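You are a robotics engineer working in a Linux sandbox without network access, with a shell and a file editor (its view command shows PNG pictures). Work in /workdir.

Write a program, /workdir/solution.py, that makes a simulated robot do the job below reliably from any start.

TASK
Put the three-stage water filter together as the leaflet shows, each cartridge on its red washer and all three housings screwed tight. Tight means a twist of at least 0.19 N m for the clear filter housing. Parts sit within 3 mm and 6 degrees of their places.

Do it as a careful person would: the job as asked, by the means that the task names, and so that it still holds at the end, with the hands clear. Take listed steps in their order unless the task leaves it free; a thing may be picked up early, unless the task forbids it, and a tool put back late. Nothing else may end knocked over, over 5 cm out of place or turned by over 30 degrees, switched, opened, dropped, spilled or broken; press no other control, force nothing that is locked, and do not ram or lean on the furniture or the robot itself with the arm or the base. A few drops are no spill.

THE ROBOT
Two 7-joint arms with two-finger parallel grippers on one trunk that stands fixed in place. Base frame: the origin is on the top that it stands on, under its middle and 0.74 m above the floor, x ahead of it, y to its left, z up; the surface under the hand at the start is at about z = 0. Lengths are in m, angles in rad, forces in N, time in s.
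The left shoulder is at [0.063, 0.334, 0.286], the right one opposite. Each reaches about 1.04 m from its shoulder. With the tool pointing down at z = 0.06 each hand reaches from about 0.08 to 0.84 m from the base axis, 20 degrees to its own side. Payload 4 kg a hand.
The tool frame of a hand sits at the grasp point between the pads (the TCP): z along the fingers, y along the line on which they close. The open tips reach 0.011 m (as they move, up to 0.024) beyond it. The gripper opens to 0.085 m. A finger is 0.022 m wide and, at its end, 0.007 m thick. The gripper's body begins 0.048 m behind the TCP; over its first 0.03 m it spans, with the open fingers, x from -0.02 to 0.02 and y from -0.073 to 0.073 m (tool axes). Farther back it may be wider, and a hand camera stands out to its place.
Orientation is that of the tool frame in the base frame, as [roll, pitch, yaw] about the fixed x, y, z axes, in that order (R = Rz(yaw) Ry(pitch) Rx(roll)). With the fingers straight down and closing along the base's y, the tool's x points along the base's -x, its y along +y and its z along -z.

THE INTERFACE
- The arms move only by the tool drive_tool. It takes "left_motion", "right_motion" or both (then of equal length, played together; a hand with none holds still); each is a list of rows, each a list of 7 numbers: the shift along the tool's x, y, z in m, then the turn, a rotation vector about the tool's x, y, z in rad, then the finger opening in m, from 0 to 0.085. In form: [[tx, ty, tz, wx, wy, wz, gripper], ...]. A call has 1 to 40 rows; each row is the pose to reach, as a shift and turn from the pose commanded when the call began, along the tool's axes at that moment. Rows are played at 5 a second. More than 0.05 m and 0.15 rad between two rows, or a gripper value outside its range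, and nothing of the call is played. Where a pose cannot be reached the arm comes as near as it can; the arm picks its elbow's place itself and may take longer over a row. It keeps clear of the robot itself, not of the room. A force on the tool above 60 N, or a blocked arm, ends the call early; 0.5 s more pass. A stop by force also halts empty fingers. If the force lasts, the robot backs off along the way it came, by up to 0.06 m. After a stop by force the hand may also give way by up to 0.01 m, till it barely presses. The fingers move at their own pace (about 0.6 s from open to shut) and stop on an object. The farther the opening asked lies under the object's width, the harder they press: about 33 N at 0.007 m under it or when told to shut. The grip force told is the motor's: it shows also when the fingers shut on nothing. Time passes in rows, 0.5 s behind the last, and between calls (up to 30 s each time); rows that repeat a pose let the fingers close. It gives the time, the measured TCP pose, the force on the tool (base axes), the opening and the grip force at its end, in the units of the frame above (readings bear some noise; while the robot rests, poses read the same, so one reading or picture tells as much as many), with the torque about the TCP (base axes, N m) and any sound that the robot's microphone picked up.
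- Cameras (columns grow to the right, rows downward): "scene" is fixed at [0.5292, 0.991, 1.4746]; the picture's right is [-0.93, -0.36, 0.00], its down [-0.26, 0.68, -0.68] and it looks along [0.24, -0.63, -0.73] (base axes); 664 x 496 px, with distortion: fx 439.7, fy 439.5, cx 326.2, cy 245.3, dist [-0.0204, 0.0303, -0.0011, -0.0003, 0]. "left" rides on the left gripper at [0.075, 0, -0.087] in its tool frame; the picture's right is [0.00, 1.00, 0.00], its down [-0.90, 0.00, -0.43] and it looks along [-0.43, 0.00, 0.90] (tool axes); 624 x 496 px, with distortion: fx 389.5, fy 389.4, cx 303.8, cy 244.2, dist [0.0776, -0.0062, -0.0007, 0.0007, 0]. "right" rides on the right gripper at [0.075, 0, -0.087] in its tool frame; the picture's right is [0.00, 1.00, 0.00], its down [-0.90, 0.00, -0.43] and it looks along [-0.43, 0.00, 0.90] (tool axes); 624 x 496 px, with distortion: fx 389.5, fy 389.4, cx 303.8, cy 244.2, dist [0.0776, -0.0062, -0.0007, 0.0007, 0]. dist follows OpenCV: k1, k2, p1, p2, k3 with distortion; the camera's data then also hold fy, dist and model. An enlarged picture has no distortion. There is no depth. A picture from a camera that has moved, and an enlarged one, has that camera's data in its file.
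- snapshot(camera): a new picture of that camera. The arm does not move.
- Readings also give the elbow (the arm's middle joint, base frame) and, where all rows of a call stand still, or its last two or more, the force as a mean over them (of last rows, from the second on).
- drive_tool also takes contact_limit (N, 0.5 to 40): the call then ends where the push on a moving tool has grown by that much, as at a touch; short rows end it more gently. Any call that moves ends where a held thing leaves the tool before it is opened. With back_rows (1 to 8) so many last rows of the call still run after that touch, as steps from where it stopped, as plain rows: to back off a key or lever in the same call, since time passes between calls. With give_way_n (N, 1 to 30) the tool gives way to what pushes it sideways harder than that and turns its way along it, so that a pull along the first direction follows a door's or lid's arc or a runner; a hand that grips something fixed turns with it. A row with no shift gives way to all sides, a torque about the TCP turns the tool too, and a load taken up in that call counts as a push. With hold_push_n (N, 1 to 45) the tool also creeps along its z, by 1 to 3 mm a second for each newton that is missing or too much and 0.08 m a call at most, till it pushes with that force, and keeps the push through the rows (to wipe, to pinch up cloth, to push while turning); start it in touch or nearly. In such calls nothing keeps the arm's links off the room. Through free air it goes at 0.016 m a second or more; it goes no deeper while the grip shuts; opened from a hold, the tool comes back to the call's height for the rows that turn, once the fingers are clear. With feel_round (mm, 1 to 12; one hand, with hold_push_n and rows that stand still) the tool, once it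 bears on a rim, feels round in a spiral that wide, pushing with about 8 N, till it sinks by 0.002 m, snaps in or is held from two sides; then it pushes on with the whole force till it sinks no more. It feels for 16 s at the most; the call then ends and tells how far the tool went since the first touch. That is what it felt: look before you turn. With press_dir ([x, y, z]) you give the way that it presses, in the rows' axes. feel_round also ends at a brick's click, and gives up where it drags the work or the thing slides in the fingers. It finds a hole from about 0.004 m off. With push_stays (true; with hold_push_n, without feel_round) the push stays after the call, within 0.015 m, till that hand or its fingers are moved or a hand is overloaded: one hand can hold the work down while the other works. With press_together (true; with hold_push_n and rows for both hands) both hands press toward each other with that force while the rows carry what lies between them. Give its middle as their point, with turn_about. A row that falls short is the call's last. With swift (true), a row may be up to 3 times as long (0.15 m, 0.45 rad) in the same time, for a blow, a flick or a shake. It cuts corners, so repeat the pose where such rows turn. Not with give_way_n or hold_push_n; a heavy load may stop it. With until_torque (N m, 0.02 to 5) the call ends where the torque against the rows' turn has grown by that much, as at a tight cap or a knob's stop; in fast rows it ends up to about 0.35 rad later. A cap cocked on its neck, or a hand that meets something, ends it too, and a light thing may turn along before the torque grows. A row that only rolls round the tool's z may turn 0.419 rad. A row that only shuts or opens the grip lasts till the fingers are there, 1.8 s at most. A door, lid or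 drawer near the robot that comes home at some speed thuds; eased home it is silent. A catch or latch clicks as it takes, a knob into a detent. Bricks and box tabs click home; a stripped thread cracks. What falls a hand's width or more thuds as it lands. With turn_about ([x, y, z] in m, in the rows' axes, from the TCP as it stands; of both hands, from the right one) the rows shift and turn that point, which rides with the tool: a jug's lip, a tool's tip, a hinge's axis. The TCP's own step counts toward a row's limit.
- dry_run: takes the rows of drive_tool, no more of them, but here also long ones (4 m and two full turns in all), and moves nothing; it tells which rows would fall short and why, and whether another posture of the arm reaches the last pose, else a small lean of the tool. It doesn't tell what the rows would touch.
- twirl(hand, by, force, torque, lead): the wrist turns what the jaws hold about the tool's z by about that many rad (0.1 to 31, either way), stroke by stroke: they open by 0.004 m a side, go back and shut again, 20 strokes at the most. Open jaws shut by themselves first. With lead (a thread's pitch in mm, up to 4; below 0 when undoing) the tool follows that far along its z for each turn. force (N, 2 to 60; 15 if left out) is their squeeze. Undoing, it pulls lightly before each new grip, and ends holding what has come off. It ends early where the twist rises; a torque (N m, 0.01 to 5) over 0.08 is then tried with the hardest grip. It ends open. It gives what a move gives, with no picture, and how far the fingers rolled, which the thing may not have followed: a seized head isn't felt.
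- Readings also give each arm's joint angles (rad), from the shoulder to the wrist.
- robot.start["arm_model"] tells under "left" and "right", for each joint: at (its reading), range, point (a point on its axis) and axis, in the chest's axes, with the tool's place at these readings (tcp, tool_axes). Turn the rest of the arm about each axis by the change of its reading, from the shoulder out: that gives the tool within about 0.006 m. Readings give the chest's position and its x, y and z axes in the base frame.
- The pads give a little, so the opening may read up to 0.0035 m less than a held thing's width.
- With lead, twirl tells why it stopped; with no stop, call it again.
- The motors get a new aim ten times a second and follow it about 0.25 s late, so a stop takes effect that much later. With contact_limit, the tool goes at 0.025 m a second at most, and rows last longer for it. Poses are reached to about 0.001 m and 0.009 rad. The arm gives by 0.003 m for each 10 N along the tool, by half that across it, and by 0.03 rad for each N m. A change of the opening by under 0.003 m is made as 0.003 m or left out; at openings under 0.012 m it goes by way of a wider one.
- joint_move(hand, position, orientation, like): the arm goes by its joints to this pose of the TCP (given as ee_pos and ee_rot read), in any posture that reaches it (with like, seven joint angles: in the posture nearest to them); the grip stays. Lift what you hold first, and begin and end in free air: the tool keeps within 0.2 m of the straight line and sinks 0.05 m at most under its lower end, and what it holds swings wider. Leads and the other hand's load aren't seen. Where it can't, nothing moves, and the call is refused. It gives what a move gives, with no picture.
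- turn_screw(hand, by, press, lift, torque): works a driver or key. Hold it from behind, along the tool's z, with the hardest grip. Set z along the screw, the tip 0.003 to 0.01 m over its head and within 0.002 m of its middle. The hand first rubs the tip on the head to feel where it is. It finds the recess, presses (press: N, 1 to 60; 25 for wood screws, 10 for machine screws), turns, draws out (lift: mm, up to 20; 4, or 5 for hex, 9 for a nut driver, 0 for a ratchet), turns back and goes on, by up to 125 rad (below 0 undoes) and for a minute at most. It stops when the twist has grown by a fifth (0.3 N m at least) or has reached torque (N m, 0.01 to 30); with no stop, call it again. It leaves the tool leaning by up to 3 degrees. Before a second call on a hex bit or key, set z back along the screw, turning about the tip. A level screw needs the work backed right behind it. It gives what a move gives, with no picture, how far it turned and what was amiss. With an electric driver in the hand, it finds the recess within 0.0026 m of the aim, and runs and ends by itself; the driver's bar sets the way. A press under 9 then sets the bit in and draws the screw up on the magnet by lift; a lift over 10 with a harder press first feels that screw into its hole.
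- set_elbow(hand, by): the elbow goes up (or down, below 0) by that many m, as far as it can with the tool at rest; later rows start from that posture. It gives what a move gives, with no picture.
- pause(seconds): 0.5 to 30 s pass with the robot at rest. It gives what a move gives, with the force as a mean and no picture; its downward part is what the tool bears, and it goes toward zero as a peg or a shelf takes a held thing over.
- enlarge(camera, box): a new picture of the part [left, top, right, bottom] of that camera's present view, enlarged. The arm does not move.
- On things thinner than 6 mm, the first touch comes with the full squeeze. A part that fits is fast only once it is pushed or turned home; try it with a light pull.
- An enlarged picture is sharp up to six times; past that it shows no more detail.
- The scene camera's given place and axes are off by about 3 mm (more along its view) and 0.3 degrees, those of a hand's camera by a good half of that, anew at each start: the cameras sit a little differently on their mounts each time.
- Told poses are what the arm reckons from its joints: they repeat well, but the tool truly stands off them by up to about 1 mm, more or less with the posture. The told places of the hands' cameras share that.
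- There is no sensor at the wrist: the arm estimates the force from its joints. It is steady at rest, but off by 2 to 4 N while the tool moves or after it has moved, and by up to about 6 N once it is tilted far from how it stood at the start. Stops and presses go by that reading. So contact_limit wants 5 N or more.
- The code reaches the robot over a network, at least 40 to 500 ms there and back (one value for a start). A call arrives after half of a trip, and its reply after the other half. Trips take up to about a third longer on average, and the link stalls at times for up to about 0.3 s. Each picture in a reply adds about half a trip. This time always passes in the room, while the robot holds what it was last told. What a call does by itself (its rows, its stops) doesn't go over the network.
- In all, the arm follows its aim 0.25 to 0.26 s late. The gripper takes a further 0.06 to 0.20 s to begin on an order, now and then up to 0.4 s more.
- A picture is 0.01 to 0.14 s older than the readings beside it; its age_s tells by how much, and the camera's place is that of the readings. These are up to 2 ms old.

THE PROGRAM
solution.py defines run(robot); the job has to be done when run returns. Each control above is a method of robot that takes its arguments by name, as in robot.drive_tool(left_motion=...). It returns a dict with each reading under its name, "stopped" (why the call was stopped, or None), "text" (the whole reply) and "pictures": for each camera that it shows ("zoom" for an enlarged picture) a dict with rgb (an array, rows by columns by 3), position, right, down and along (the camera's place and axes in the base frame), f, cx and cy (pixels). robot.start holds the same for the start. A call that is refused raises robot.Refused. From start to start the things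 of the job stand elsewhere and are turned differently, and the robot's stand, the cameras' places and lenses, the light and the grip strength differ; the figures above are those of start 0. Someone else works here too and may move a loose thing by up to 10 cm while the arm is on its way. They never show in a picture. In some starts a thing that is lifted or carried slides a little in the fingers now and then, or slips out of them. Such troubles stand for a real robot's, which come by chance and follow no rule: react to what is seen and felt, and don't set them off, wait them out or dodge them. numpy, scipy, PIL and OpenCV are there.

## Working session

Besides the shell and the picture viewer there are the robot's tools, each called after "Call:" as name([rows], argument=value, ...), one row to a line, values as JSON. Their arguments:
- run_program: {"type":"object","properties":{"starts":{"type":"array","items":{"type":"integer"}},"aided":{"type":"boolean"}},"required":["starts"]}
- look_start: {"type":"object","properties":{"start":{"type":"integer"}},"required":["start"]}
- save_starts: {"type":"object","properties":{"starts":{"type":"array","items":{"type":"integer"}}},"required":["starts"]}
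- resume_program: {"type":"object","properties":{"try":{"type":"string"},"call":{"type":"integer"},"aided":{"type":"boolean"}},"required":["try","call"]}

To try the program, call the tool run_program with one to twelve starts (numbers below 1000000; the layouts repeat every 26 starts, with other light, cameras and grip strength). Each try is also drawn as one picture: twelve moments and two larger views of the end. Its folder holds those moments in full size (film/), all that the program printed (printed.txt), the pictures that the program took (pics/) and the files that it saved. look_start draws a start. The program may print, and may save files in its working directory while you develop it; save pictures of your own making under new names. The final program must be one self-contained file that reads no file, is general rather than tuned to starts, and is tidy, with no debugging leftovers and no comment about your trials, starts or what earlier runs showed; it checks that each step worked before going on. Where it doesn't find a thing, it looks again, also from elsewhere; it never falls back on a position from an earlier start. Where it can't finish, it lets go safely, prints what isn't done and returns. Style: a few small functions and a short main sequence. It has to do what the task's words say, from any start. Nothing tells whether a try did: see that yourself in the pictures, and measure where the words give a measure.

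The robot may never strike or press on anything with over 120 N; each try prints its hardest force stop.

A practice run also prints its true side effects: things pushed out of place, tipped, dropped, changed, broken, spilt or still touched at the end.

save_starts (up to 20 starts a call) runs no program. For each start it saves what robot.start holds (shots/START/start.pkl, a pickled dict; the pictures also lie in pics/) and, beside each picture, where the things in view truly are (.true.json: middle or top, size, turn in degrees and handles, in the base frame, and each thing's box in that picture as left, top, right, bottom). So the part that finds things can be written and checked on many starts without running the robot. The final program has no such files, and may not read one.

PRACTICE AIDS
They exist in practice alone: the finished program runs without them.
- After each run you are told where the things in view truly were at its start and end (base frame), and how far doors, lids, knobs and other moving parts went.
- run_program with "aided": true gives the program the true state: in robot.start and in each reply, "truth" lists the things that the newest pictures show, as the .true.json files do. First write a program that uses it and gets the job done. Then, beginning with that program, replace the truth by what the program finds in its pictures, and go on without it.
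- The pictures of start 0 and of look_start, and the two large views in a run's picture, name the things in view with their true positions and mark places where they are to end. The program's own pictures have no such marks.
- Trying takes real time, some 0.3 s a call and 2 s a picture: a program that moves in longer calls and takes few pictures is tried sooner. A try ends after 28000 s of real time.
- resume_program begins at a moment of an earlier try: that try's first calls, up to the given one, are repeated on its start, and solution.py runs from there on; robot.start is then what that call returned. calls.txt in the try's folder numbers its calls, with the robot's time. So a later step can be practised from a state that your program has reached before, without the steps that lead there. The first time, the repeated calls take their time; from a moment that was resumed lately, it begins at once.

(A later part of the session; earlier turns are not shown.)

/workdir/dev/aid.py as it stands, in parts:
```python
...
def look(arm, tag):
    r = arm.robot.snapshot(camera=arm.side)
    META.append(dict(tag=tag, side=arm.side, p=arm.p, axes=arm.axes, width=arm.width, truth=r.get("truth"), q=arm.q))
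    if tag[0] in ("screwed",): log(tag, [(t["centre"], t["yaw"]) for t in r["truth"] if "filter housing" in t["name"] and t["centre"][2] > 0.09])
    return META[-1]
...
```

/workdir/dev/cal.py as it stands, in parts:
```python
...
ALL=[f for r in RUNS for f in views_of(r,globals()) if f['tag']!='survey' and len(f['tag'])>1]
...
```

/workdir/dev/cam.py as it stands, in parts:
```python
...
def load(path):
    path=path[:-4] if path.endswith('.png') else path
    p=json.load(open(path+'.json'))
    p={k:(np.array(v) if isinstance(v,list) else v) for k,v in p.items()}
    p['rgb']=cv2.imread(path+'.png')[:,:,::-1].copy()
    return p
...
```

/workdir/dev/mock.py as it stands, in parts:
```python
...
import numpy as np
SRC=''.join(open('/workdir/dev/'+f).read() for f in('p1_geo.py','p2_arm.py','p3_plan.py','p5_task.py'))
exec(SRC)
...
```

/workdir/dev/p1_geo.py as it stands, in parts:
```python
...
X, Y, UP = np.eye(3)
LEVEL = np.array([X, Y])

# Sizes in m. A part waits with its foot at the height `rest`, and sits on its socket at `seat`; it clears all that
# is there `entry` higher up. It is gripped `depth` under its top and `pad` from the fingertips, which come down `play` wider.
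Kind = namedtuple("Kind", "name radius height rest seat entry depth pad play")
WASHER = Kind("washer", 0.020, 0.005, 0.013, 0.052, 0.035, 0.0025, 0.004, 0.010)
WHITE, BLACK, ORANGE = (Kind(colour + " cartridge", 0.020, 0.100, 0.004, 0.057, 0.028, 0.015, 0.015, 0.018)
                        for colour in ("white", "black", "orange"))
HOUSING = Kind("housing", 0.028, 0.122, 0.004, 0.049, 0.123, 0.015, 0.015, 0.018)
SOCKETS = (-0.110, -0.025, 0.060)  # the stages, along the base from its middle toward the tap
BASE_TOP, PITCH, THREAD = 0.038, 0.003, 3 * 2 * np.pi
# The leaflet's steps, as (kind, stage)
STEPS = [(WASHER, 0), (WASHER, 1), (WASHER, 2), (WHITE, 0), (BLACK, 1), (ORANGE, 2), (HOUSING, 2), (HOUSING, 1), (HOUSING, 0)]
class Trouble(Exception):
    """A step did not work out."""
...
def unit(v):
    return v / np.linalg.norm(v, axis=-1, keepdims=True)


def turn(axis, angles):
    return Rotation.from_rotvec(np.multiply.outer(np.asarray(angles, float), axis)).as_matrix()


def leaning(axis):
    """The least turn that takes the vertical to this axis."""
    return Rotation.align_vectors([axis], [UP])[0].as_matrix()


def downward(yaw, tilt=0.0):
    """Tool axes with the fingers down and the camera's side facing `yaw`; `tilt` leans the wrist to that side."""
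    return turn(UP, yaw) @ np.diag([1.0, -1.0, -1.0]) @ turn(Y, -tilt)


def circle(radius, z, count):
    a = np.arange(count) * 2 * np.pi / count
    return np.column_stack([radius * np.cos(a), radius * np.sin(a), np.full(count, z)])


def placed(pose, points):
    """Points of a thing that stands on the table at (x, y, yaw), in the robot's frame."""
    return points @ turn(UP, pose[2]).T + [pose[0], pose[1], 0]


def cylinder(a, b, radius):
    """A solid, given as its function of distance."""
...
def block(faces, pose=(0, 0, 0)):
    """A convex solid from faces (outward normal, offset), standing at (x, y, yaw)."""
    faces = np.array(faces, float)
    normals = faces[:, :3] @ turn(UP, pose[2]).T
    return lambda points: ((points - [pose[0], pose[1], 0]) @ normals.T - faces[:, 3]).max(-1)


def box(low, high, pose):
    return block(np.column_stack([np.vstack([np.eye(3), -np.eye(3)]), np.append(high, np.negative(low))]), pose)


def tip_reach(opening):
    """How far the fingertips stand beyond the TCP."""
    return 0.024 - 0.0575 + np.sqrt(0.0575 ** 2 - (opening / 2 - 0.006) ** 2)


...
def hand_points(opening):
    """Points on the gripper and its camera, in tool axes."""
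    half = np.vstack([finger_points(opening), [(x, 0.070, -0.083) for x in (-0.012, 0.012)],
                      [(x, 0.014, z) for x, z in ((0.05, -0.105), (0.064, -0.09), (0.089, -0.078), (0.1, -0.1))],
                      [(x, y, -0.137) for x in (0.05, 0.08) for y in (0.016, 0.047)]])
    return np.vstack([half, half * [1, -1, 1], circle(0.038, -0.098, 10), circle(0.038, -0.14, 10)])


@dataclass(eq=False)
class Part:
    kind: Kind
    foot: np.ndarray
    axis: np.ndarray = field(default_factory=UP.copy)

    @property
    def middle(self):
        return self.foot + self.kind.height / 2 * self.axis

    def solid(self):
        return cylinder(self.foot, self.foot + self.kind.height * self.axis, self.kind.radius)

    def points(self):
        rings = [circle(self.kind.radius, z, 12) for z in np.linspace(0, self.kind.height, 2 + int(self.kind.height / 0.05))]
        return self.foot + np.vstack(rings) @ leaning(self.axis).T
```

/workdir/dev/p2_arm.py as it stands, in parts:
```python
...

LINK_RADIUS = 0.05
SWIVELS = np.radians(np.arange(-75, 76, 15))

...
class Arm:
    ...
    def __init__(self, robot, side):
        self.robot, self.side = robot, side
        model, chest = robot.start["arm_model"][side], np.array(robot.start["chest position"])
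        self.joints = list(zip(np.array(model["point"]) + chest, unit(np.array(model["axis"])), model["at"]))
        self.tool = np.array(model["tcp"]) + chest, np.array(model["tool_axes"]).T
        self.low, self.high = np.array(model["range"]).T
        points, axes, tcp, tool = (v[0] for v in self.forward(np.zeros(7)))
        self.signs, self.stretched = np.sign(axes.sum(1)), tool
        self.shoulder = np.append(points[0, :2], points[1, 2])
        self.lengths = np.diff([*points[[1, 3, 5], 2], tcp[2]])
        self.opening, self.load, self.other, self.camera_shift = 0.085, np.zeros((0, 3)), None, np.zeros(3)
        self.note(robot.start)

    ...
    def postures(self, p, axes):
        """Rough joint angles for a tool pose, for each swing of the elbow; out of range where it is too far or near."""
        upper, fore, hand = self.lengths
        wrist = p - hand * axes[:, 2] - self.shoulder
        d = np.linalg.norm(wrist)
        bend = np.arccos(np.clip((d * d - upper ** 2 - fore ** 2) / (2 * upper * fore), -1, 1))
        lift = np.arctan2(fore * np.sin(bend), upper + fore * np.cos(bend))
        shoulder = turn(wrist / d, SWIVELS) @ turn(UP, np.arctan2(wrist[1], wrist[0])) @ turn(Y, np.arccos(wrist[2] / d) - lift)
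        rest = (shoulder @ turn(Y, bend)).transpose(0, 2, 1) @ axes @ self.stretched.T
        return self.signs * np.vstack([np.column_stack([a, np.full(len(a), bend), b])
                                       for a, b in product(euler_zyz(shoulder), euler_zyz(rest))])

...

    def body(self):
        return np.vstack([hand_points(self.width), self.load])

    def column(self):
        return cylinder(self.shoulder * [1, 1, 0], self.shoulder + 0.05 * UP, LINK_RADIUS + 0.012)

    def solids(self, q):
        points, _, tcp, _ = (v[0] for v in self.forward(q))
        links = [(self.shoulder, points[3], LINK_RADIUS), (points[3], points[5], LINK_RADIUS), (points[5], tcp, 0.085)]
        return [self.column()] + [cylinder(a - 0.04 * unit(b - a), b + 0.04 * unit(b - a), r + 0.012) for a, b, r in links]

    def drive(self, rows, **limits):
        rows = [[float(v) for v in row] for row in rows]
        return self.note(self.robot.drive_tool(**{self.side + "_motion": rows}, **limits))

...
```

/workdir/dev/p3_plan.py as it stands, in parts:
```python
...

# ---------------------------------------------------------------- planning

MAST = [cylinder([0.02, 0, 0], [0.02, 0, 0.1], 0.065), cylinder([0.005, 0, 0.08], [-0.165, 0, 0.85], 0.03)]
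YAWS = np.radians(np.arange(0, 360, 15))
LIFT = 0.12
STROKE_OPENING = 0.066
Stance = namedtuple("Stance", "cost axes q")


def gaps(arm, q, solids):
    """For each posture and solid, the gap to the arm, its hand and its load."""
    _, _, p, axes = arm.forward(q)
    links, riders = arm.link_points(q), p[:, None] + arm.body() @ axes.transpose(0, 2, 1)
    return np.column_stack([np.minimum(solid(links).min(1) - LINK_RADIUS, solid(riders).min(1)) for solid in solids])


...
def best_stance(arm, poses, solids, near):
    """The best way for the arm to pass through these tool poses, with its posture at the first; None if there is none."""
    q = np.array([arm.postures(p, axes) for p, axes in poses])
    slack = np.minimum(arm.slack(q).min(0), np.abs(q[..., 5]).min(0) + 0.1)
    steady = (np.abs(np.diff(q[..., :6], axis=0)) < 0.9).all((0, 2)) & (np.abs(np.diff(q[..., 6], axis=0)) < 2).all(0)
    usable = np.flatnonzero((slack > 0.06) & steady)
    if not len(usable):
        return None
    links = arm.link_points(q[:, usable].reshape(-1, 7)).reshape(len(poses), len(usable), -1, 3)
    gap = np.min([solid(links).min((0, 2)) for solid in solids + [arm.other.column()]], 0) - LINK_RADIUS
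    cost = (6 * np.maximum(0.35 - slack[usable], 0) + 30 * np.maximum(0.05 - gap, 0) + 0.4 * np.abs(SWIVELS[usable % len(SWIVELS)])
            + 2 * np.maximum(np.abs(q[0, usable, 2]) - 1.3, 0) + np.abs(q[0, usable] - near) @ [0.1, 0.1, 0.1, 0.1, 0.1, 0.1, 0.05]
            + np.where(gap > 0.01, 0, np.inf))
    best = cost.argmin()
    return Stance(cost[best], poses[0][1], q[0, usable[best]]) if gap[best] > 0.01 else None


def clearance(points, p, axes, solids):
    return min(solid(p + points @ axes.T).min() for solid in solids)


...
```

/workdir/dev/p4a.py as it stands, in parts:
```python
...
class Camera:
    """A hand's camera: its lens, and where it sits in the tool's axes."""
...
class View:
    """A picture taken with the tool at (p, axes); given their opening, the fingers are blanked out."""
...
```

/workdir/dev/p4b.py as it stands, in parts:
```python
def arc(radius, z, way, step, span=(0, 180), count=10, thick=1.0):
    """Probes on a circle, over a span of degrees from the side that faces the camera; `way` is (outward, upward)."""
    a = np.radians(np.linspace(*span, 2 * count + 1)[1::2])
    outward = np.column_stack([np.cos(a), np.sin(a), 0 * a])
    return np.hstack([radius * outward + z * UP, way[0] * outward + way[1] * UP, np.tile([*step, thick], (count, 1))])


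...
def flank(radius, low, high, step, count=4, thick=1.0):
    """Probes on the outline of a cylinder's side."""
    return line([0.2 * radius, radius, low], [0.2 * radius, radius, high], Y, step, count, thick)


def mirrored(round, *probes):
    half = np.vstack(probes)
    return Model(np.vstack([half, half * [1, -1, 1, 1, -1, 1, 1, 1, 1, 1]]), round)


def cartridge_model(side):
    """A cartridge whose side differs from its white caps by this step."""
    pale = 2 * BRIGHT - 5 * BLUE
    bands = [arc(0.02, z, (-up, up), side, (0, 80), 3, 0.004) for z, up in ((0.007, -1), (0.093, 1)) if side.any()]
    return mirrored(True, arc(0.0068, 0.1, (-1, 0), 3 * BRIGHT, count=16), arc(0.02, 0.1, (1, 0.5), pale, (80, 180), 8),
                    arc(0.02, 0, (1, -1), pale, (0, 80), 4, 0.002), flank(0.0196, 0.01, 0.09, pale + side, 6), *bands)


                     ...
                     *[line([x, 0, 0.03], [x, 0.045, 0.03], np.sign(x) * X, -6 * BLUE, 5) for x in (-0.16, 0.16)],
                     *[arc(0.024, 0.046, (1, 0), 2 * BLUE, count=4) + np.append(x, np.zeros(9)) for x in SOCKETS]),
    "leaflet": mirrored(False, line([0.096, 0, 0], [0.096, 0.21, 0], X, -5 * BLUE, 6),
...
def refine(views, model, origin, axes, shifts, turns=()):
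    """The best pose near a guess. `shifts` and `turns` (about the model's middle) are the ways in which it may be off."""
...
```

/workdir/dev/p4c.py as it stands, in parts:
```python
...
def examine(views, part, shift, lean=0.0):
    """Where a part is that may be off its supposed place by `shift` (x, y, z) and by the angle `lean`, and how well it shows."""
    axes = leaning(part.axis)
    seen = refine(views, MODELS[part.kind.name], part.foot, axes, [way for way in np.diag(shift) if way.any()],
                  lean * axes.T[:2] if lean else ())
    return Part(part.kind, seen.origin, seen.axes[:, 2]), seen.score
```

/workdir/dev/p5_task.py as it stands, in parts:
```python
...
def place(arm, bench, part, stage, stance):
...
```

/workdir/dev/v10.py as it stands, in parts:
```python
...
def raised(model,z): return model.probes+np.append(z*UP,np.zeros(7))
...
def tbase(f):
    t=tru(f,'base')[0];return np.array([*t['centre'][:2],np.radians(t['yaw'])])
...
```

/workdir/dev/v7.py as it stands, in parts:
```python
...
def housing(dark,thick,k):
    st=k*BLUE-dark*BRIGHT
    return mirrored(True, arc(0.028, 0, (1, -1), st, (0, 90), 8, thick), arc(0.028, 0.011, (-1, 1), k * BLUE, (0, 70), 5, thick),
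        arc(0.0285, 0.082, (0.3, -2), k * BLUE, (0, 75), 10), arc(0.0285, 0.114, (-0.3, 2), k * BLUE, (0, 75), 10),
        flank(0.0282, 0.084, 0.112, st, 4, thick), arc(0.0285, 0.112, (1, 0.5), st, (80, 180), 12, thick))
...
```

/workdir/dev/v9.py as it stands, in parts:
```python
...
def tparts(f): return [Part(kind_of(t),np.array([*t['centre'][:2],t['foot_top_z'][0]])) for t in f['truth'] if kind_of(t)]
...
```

```bash
cd /workdir/dev; python3 - <<'E'
s=open('p4b.py').read()
a=s.index('def cartridge_model');b=s.index('    "base":')
s=s[:a]+'''def raised(model, z):
    return model.probes + np.append(z * UP, np.zeros(7))


def cartridge_model(side):
    """A cartridge whose side differs from its white caps by this step."""
    pale = 2 * BRIGHT - 5 * BLUE
    bands = [arc(r, z, (-up, up), side, (0, 80), 3, 0.004) for r, z, up in ((0.0194, 0.0066, -1), (0.02, 0.0916, 1)) if side.any()]
    return mirrored(True, arc(0.0064, 0.0983, (-1, 0), 3 * BRIGHT, count=16), arc(0.02, 0.0984, (1, 0.5), pale, (80, 180), 8),
                    arc(0.02, 0, (1, -1), pale, (0, 80), 4, 0.002), flank(0.0194, 0.01, 0.09, pale + side, 6), *bands)


TINT = 7 * BLUE - 2 * BRIGHT
MODELS = {
    "washer": mirrored(True, arc(0.0202, 0.0005, (1, 0), 2 * RED, (0, 90), 8), arc(0.0202, 0.003, (1, 0), 2 * RED, (90, 180), 8),
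                       arc(0.006, 0.003, (-1, 0), 2 * RED, count=3)),
    "white cartridge": cartridge_model(0 * BLUE),
    "black cartridge": cartridge_model(-4 * BRIGHT),
    "orange cartridge": cartridge_model(-2 * BLUE - 2 * BRIGHT),
    "housing": mirrored(True, arc(0.028, 0.002, (1, -1), TINT, (0, 90), 8, 0.002), arc(0.0272, 0.0116, (-1, 1), 7 * BLUE, (0, 70), 5, 0.002),
                        arc(0.028, 0.0815, (0.3, -2), 7 * BLUE, (0, 75), 12), arc(0.0275, 0.1135, (-0.3, 2), 7 * BLUE, (0, 75), 12),
                        flank(0.0276, 0.084, 0.112, TINT, 4, 0.002), arc(0.0277, 0.1135, (1, 0.5), TINT, (80, 180), 12, 0.002)),
    "socket": mirrored(True, arc(0.0235, 0.041, (1, 0), 2 * BLUE, (0, 90), 6, 0.003), arc(0.0225, 0.0502, (1, 0), 2 * BLUE, (90, 180), 6, 0.003),
                       arc(0.0063, 0.0517, (1, 0), -2 * BLUE, (0, 90), 3), arc(0.0063, 0.0672, (1, 0), -2 * BLUE, (90, 180), 3)),
'''+s[b:]
s=s.replace("arc(0.024, 0.046, (1, 0), 2 * BLUE, count=4)","arc(0.0235, 0.046, (1, 0), 2 * BLUE, count=4)")
open('p4b.py','w').write(s)
E
cat > v14.py <<'E'
from cal import *
def stack(kinds):
    if not kinds:return MODELS['socket']
    rim=lambda P:P[np.hypot(P[:,0],P[:,1])>.01]
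    near=lambda P:P[P[:,0]>0]
    if len(kinds)==1:return Model(np.vstack([near(rim(MODELS['socket'].probes)),rim(raised(MODELS['washer'],.052))]),True)
    P=[raised(MODELS[kinds[1].name],.057)]
    if len(kinds)==2:P+=[near(rim(MODELS['socket'].probes)),near(rim(raised(MODELS['washer'],.052)))]
    else:P+=[raised(MODELS['housing'],.049)]
    return Model(np.vstack(P),True)
R={}
def rec(k,f,e,s):
    A=f['axes'];R.setdefault(k,[]).append(np.r_[e@turn(UP,np.arctan2(A[1,0],A[0,0]))*1e3,s])
for i,f in enumerate(ALL):
    v=f['view'];t=f['tag'];jit=np.append(rng.uniform(-.003,.003,2),0)
    if t[0]=='pick' and t[2]<.1:
        P=min([p for p in tparts(f) if t[1] in p.kind.name],key=lambda p:np.linalg.norm((p.foot-f['p'])[:2]));P.foot[2]=P.kind.rest
        a,s=examine([v],Part(P.kind,P.foot+jit),[.005,.005,0]);rec(('pick',P.kind.name),f,a.foot-P.foot,s)
    if t[0] in('peek','check','screw'):
        stage=t[-1];n={'washer':0,'cartridge':1,'housing':2}.get(t[1],3)+(t[0]=='check')
        seat=placed(tbase(f),np.array([SOCKETS[stage],0,0]))
        S=refine([v],stack([WASHER,(WHITE,BLACK,ORANGE)[stage],HOUSING][:n]),seat+jit,np.eye(3),0.005*LEVEL);rec((t[0],n),f,S.origin-seat,S.score)
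    if t[0]=='peek':
        name=t[1];A=f['axes']
        P=min([p for p in tparts(f) if name in p.kind.name],key=lambda p:np.linalg.norm((p.foot+p.kind.height*UP-f['p'])));k=P.kind
        T=min([t for t in f['truth'] if name in t['name']],key=lambda t:np.linalg.norm(np.array(t['centre'])-P.middle))
        foot=f['p']-((k.height-k.depth)*UP-(tip_reach(2*k.radius)-k.pad)*A[:,2])
        a,s=examine([v],Part(k,foot),[.004,.004,.006],0.05);rec(('hand',k.name),f,a.middle-T['centre'],s)
        a,s=examine([v],Part(k,foot),[0,0,.006],0.05);rec(('handz',k.name),f,a.middle-T['centre'],s)
for k in sorted(R,key=str):
    a=np.array(R[k]);print(k,len(a),'mean',a.mean(0),'std',a.std(0),'max',np.abs(a).max(0)[:3],'minscore %.2f'%a[:,3].min())
E
time python3 v14.py
```

```text
('check', 1) 50 mean [0.34 0.18 0.   0.76] std [0.6  0.62 0.   0.03] max [1.92 1.51 0.  ] minscore 0.65
('check', 2) 48 mean [0.54 0.04 0.   0.73] std [0.61 0.61 0.   0.05] max [1.7  1.52 0.  ] minscore 0.61
('check', 3) 37 mean [-0.2   0.07  0.    0.54] std [0.62 0.5  0.   0.05] max [1.46 1.65 0.  ] minscore 0.38
('hand', 'black cartridge') 16 mean [0.55 0.06 0.39 0.67] std [0.73 0.47 0.52 0.05] max [1.92 1.29 1.42] minscore 0.54
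('hand', 'housing') 38 mean [-0.44  0.16 -0.49  0.47] std [0.94 0.51 1.07 0.04] max [3.13 1.24 3.15] minscore 0.36
('hand', 'orange cartridge') 16 mean [-2.86 -0.22 -0.22  0.74] std [1.77 0.43 1.14 0.04] max [4.78 1.01 2.03] minscore 0.68
('hand', 'washer') 50 mean [-1.7   0.15 -2.56  0.63] std [1.85 0.54 0.87 0.09] max [6.12 1.53 5.2 ] minscore 0.40
('hand', 'white cartridge') 16 mean [ 0.45 -0.03 -0.48  0.67] std [2.39 0.43 5.44 0.08] max [ 8.51  0.86 21.49] minscore 0.47
('handz', 'black cartridge') 16 mean [ 0.03  0.06 -0.61  0.65] std [0.75 0.46 1.59 0.06] max [1.26 1.23 6.17] minscore 0.53
('handz', 'housing') 38 mean [0.23 0.11 0.34 0.45] std [0.61 0.51 1.05 0.03] max [1.47 1.2  4.04] minscore 0.34
('handz', 'orange cartridge') 16 mean [-0.88 -0.21  1.11  0.72] std [0.9  0.42 1.03 0.04] max [2.82 0.91 2.66] minscore 0.67
('handz', 'washer') 50 mean [-0.02  0.09 -0.7   0.61] std [0.74 0.52 1.4  0.1 ] max [1.76 1.47 3.75] minscore 0.39
('handz', 'white cartridge') 16 mean [ 0.07 -0.1  -0.47  0.66] std [0.65 0.45 1.73 0.09] max [2.03 0.85 7.03] minscore 0.39
('peek', 0) 50 mean [0.42 0.07 0.   0.72] std [0.59 0.57 0.   0.09] max [1.51 1.7  0.  ] minscore 0.38
('peek', 1) 48 mean [ 0.13 -0.01  0.    0.76] std [0.55 0.63 0.   0.02] max [1.39 1.64 0.  ] minscore 0.68
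('peek', 2) 38 mean [0.14 0.1  0.   0.62] std [0.71 0.65 0.   0.07] max [1.78 1.41 0.  ] minscore 0.44
('pick', 'black cartridge') 16 mean [0.13 0.2  0.   0.79] std [0.44 0.34 0.   0.03] max [0.86 0.9  0.  ] minscore 0.74
('pick', 'housing') 41 mean [-0.2   0.26  0.    0.53] std [0.57 0.45 0.   0.06] max [1.24 1.38 0.  ] minscore 0.31
('pick', 'orange cartridge') 16 mean [-0.24  0.14  0.    0.84] std [0.45 0.44 0.   0.03] max [1.06 0.92 0.  ] minscore 0.77
('pick', 'washer') 50 mean [0.09 0.04 0.   0.73] std [0.58 0.48 0.   0.05] max [1.49 1.08 0.  ] minscore 0.52
('pick', 'white cartridge') 16 mean [0.16 0.04 0.   0.74] std [0.23 0.44 0.   0.08] max [0.62 1.32 0.  ] minscore 0.63
('screw', 3) 38 mean [0.3  0.1  0.   0.55] std [0.58 0.48 0.   0.05] max [1.89 1.15 0.  ] minscore 0.31
real	0m28.073s
user	0m27.210s
sys	0m2.751s
```

```bash
cd /workdir/dev; mkdir -p old; cp p*.py aid.py mock.py old/; rm p3_plan.py
python3 - <<'E'
s=open('p1_geo.py').read()
s=s.replace('''def leaning(axis):
    """The least turn that takes the vertical to this axis."""
    return Rotation.align_vectors([axis], [UP])[0].as_matrix()
''','''def leaning(axis, start=UP):
    """The least turn that takes the direction `start` to this axis."""
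    return Rotation.align_vectors([axis], [start])[0].as_matrix()


def heading(v):
    return np.arctan2(v[1], v[0])
''')
a=s.index('@dataclass(eq=False)')
s=s[:a]+'''@dataclass(eq=False)
class Part:
    """A part's pose, and how well it showed there."""
    kind: Kind
    foot: np.ndarray
    axis: np.ndarray = field(default_factory=UP.copy)
    score: float = 0.0

    @property
    def middle(self):
        return self.foot + self.kind.height / 2 * self.axis

    @property
    def at_rest(self):
        return self.foot[2] == self.kind.rest

    @property
    def lying(self):
        return self.axis[2] < 0.7

    def solid(self):
        return cylinder(self.foot, self.foot + self.kind.height * self.axis, self.kind.radius)

    def points(self, margin=0.0):
        heights = np.linspace(-margin, self.kind.height + margin, 2 + int(self.kind.height / 0.05))
        return self.foot + np.vstack([circle(self.kind.radius + margin, z, 12) for z in heights]) @ leaning(self.axis).T

    def grasp_place(self, axes, depth):
        """Where the TCP is when the hand, turned to `axes`, grips it so far under its top."""
        return self.foot + (self.kind.height - depth) * self.axis - (tip_reach(2 * self.kind.radius) - self.kind.pad) * axes[:, 2]

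    def carry(self, p, axes, target):
        """Where the tool pose (p, axes) goes when it moves with this part to the target's pose."""
        rotation = leaning(target.axis, self.axis)
        return target.foot + rotation @ (p - self.foot), rotation @ axes
'''
open('p1_geo.py','w').write(s)

s=open('p2_arm.py').read()
s=s.replace("self.opening, self.load, self.other, self.camera_shift = 0.085, np.zeros((0, 3)), None, np.zeros(3)","self.opening, self.load, self.other, self.camera = WIDE, None, None, None")
s=s.replace("LINK_RADIUS = 0.05\n","LINK_RADIUS, WIDE = 0.05, 0.085\n")
s=s.replace('''    def body(self):
        return np.vstack([hand_points(self.width), self.load])
''','''    def body(self):
        return np.vstack([hand_points(self.width), *([self.load.points()] if self.load else [])])

    def hold(self, part):
        """Notes how a part sits between the fingers, which centre it."""
        self.load = Part(part.kind, (part.foot - self.p) @ self.axes * [1, 0, 1], unit(part.axis @ self.axes * [1, 0, 1]))

    def held(self):
        return Part(self.load.kind, self.p + self.axes @ self.load.foot, self.axes @ self.load.axis)

    def holds(self, kind):
        return self.opening < self.width - 0.003 and abs(self.width - 2 * kind.radius) < 0.006
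''')
s=s.replace('''    def drive(self, rows''','''    def look(self):
        picture = self.robot.snapshot(camera=self.side)["pictures"][self.side]
        self.camera = self.camera or Camera(picture, self.p, self.axes)
        return View(self.camera, picture["rgb"], self.p, self.axes, self.width)

    def drive(self, rows''')
s=s.replace("turn(UP, np.arctan2(wrist[1], wrist[0]))","turn(UP, heading(wrist))")
open('p2_arm.py','w').write(s)
E
cat > p3a_bench.py <<'E'


# ---------------------------------------------------------------- what stands where

MAST = [cylinder([0.02, 0, 0], [0.02, 0, 0.1], 0.065), cylinder([0.005, 0, 0.08], [-0.165, 0, 0.85], 0.03)]
PLATE = np.array(list(product((-0.16, 0.16), (-0.055, 0.055), (0, BASE_TOP))))
LEAFLET = np.array([(x, y, z) for x, z in ((0.1, 0), (-0.1, 0), (-0.05, 0.27)) for y in (-0.215, 0.215)])


def beyond(point, direction):
    """The room past a point, which the robot has not looked at; it may use a little more beside its shoulders."""
    normal, offset = -direction, -point @ direction
    return [block([[*normal, offset - 0.04]]), block([[*normal, offset], [-1, 0, 0, -0.18]])]


@dataclass
class Bench:
    """What the robot knows of the table."""
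    base: np.ndarray = None  # (x, y, yaw)
    leaflet: np.ndarray = None  # (x, y, yaw)
    loose: list = field(default_factory=list)
    homes: list = field(default_factory=list)  # the parts as they waited on their trays
    bumps: list = field(default_factory=list)  # solids where a fingertip met something unseen
    fitted: list = field(default_factory=list)  # the steps that are done
    tight: list = field(default_factory=list)  # the stages that are screwed down

    def seated(self, kind, stage):
        return Part(kind, placed(self.base, np.array([SOCKETS[stage], 0, kind.seat])))

    def stack(self, stage):
        """The socket of a stage and what is fitted on it."""
        return [self.seated(kind, stage) for kind, s in [(SOCKET, stage)] + self.fitted if s == stage]

    def limits(self):
        """The room past the two trays."""
        housings, others = (np.mean([home.foot for home in self.homes if (home.kind is HOUSING) == flag], 0) * [1, 1, 0]
                            for flag in (True, False))
        row = unit(others - housings)
        return beyond(others + 0.24 * row, row) + beyond(housings - 0.33 * row, -row)

    def furniture(self):
        leaflet = [[0, 1, 0, 0.215], [0, -1, 0, 0.215], [0.876, 0, 0.483, 0.089], [-0.985, 0, 0.171, 0.1], [0, 0, 1, 0.27]]
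        return MAST + [box(PLATE[0], PLATE[-1], self.base), box([0.125, -0.063, 0], [0.139, 0.028, 0.213], self.base),
                       block(leaflet, self.leaflet)]

    def solids(self, *handled):
        """The table and all else to keep clear of, but for these parts and the stacks that they stand on."""
        stacks = [stack for stack in map(self.stack, range(3))
                  if all(np.linalg.norm((part.foot - stack[0].foot)[:2]) > 0.015 for part in handled)]
        parts = [part for part in sum(stacks, self.loose) if part not in handled]
        return [block([[0, 0, 1, 0]])] + self.furniture() + self.limits() + self.bumps + [part.solid() for part in parts]

    def free_homes(self, part):
        """Where a part may be set down, the nearest place first."""
        places = [Part(part.kind, home.foot) for home in self.homes if home.kind.rest == part.kind.rest]
        free = [place for place in places if min(solid(place.points()).min() for solid in self.solids(part)[1:]) > 0.004]
        return sorted(free, key=lambda place: np.linalg.norm(place.foot - part.foot))
E
python3 - <<'E'
s=open('/workdir/dev/p1_geo.py').read()
s=s.replace('''Kind = namedtuple("Kind", "name radius height rest seat entry depth pad play")
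WASHER = Kind("washer", 0.020, 0.005, 0.013, 0.052, 0.035, 0.0025, 0.004, 0.010)
WHITE, BLACK, ORANGE = (Kind(colour + " cartridge", 0.020, 0.100, 0.004, 0.057, 0.028, 0.015, 0.015, 0.018)
                        for colour in ("white", "black", "orange"))
HOUSING = Kind("housing", 0.028, 0.122, 0.004, 0.049, 0.123, 0.015, 0.015, 0.018)
SOCKETS = (-0.110, -0.025, 0.060)  # the stages, along the base from its middle toward the tap
BASE_TOP, PITCH, THREAD = 0.038, 0.003, 3 * 2 * np.pi
''','''Kind = namedtuple("Kind", "name radius height seat rest entry depth pad play", defaults=[0.0] * 5)
WASHER = Kind("washer", 0.020, 0.005, 0.052, 0.013, 0.035, 0.0025, 0.004, 0.010)
WHITE, BLACK, ORANGE = (Kind(colour + " cartridge", 0.020, 0.100, 0.057, 0.004, 0.028, 0.015, 0.015, 0.018)
                        for colour in ("white", "black", "orange"))
HOUSING = Kind("housing", 0.028, 0.122, 0.049, 0.004, 0.123, 0.015, 0.015, 0.018)
SOCKET = Kind("socket", 0.024, 0.032, 0.040)
SOCKETS = (-0.110, -0.025, 0.060)  # the stages, along the base from its middle toward the tap
BASE_TOP, PITCH, THREAD = 0.040, 0.003, 3 * 2 * np.pi
''').replace("A part waits with its foot at the height `rest`, and sits on its socket at `seat`;","A part sits on its socket with its foot at the height `seat`, and waits at `rest`;")
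open('/workdir/dev/p1_geo.py','w').write(s)
o=open('/workdir/dev/old/p3_plan.py').read()
a=o.index('def gaps');b=o.index('def clearance')
body=o[a:b].replace("return Stance(cost[best], poses[0][1], q[0, usable[best]])","return Stance(cost[best], *poses[-1], q[0, usable[best]])")
body=body.replace('"""The best way for the arm to pass through these tool poses, with its posture at the first; None if there is none."""','"""The best way for the arm to pass through these tool poses; None if there is none."""')
open('/workdir/dev/p3b_plan.py','w').write('''

# ---------------------------------------------------------------- planning

YAWS = np.radians(np.arange(0, 360, 15))
TILTS = np.radians([0, 10, -10, 20, -20, 30, -30, -40])
LYING_TILTS = np.radians([45, -45, 60, -60, -75, -90])
LIFT, STROKE_OPENING = 0.12, 0.066
Stance = namedtuple("Stance", "cost p axes q")  # the tool's pose at the work, and the posture from which it comes there
Plan = namedtuple("Plan", "arm pick put target")


'''+body+'''def clearance(points, solids):
    return min(solid(points).min() for solid in solids)


def from_above(kind, axes):
    return [LIFT * UP]


def past_camera(kind, axes):
    """Shifts from a part's seat that lead to where the camera sees the socket past, or through, the part in the hand."""
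    side = unit(axes[:, 0] * [1, 1, 0])
    aside = 0 if kind is HOUSING else 0.038 + 0.045 * axes[:, 2] @ side
    return [(kind.entry + rise) * UP - aside * side for rise in (0.04, 0)]


def work_stance(arm, part, grasp, way, solids, near):
    """The best stance for holding a part at its pose with a grasp (tilt, depth), coming by way(kind, axes)."""
    hand, outline, stances = hand_points(2 * part.kind.radius + part.kind.play), part.points(), []
    for axes in leaning(part.axis) @ downward(YAWS + heading(part.axis), grasp[0]):
        if abs(axes[2, 1]) > 0.1 or axes[2, 2] > 0.1:
            continue
        p, shifts = part.grasp_place(axes, grasp[1]), way(part.kind, axes)
        fingers = p + hand @ axes.T
        over_ground = np.maximum(fingers, [-np.inf, -np.inf, outline[:, 2].min() + 0.008])
        gap = min([clearance(over_ground, solids[1:] + [arm.column(), arm.other.column()]), fingers[:, 2].min() + 0.012]
                  + [clearance(np.vstack([fingers, outline]) + shift, solids) for shift in shifts])
        stance = gap > 0.003 and best_stance(arm, [(p + shift, axes) for shift in [*shifts, 0]], solids, near)
        if stance:
            stances.append(stance._replace(cost=stance.cost + 150 * max(0.012 - gap, 0) + 10 * max(0.04 - gap, 0)))
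    return min(stances, key=lambda stance: stance.cost, default=None)


def grasps(part):
    """The ways to grip a part, as (tilt against its axis, depth under its top)."""
    if part.lying:
        return product(LYING_TILTS, part.kind.height * np.array([0.2, 0.33, 0.46]))
    return product(TILTS[:3] if part.kind is WASHER and not part.at_rest else TILTS, [part.kind.depth])


def plan_move(arms, bench, part, target, way):
    """The best arm and stances for taking a part to a target with one grasp; None if there are none."""
    lowest, best = np.inf, None
    for grasp, arm in product(grasps(part), arms):
        extra = 3 * abs(grasp[0])
        pick = extra < lowest and work_stance(arm, part, grasp, from_above, bench.solids(part), arm.q)
        put = pick and extra + pick.cost < lowest and work_stance(arm, target, grasp, way, bench.solids(part, target), pick.q)
        if put and extra + pick.cost + put.cost < lowest:
            lowest, best = extra + pick.cost + put.cost, Plan(arm, pick, put, target)
    return best


def plan_fit(arms, bench, seat):
    """A part and a plan that takes it to its seat or else, as a fallen one needs, to a free place on a tray."""
    parts = [part for part in bench.loose if part.kind is seat.kind]
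    for part in sorted(parts, key=lambda part: (not part.at_rest, np.linalg.norm(part.foot - seat.foot))):
        plan = not part.lying and plan_move(arms, bench, part, seat, past_camera)
        for home in [] if plan else bench.free_homes(part):
            plan = plan or np.linalg.norm(home.middle - part.middle) > 0.005 and plan_move(arms, bench, part, home, from_above)
        if plan:
            return part, plan
    raise Trouble(f"neither arm can take the {seat.kind.name} to its socket")


def plan_strokes(arms, bench, housing):
    """The arm that screws a housing down, the angle of its strokes and the stance at which they begin."""
    solids, columns, options = bench.solids(housing), [arm.column() for arm in arms], []
    p = housing.grasp_place(downward(0), HOUSING.depth)
    for tilt in TILTS[:3]:
        gap = np.array([clearance(p + hand_points(STROKE_OPENING) @ axes.T, solids + columns) for axes in downward(YAWS, tilt)])
        for arm, steps, first in product(arms, (10, 8, 6, 4), range(len(YAWS))):
            sweep = first - np.arange(steps + 1)
            poses = [(p + rise * UP, downward(YAWS[i], tilt)) for rise, i in [(0.055, first), *product([0], sweep[::2])]]
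            stance = gap[sweep].min() > 0.003 and best_stance(arm, poses, solids, arm.q)
            if stance:
                cost = stance.cost + 8 / steps + 150 * max(0.007 - gap[sweep].min(), 0)
                options.append((cost, arm, steps * YAWS[1], stance._replace(axes=poses[0][1])))
        if options:
            return min(options, key=lambda option: option[0])[1:]
    raise Trouble("neither arm can turn the housing")
''')
E
cat p3b_plan.py | sed -n 1,20p
```

```text
# ---------------------------------------------------------------- planning

YAWS = np.radians(np.arange(0, 360, 15))
TILTS = np.radians([0, 10, -10, 20, -20, 30, -30, -40])
LYING_TILTS = np.radians([45, -45, 60, -60, -75, -90])
LIFT, STROKE_OPENING = 0.12, 0.066
Stance = namedtuple("Stance", "cost p axes q")  # the tool's pose at the work, and the posture from which it comes there
Plan = namedtuple("Plan", "arm pick put target")


def gaps(arm, q, solids):
    """For each posture and solid, the gap to the arm, its hand and its load."""
    _, _, p, axes = arm.forward(q)
    links, riders = arm.link_points(q), p[:, None] + arm.body() @ axes.transpose(0, 2, 1)
    return np.column_stack([np.minimum(solid(links).min(1) - LINK_RADIUS, solid(riders).min(1)) for solid in solids])


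def route(arm, goal, solids):
```

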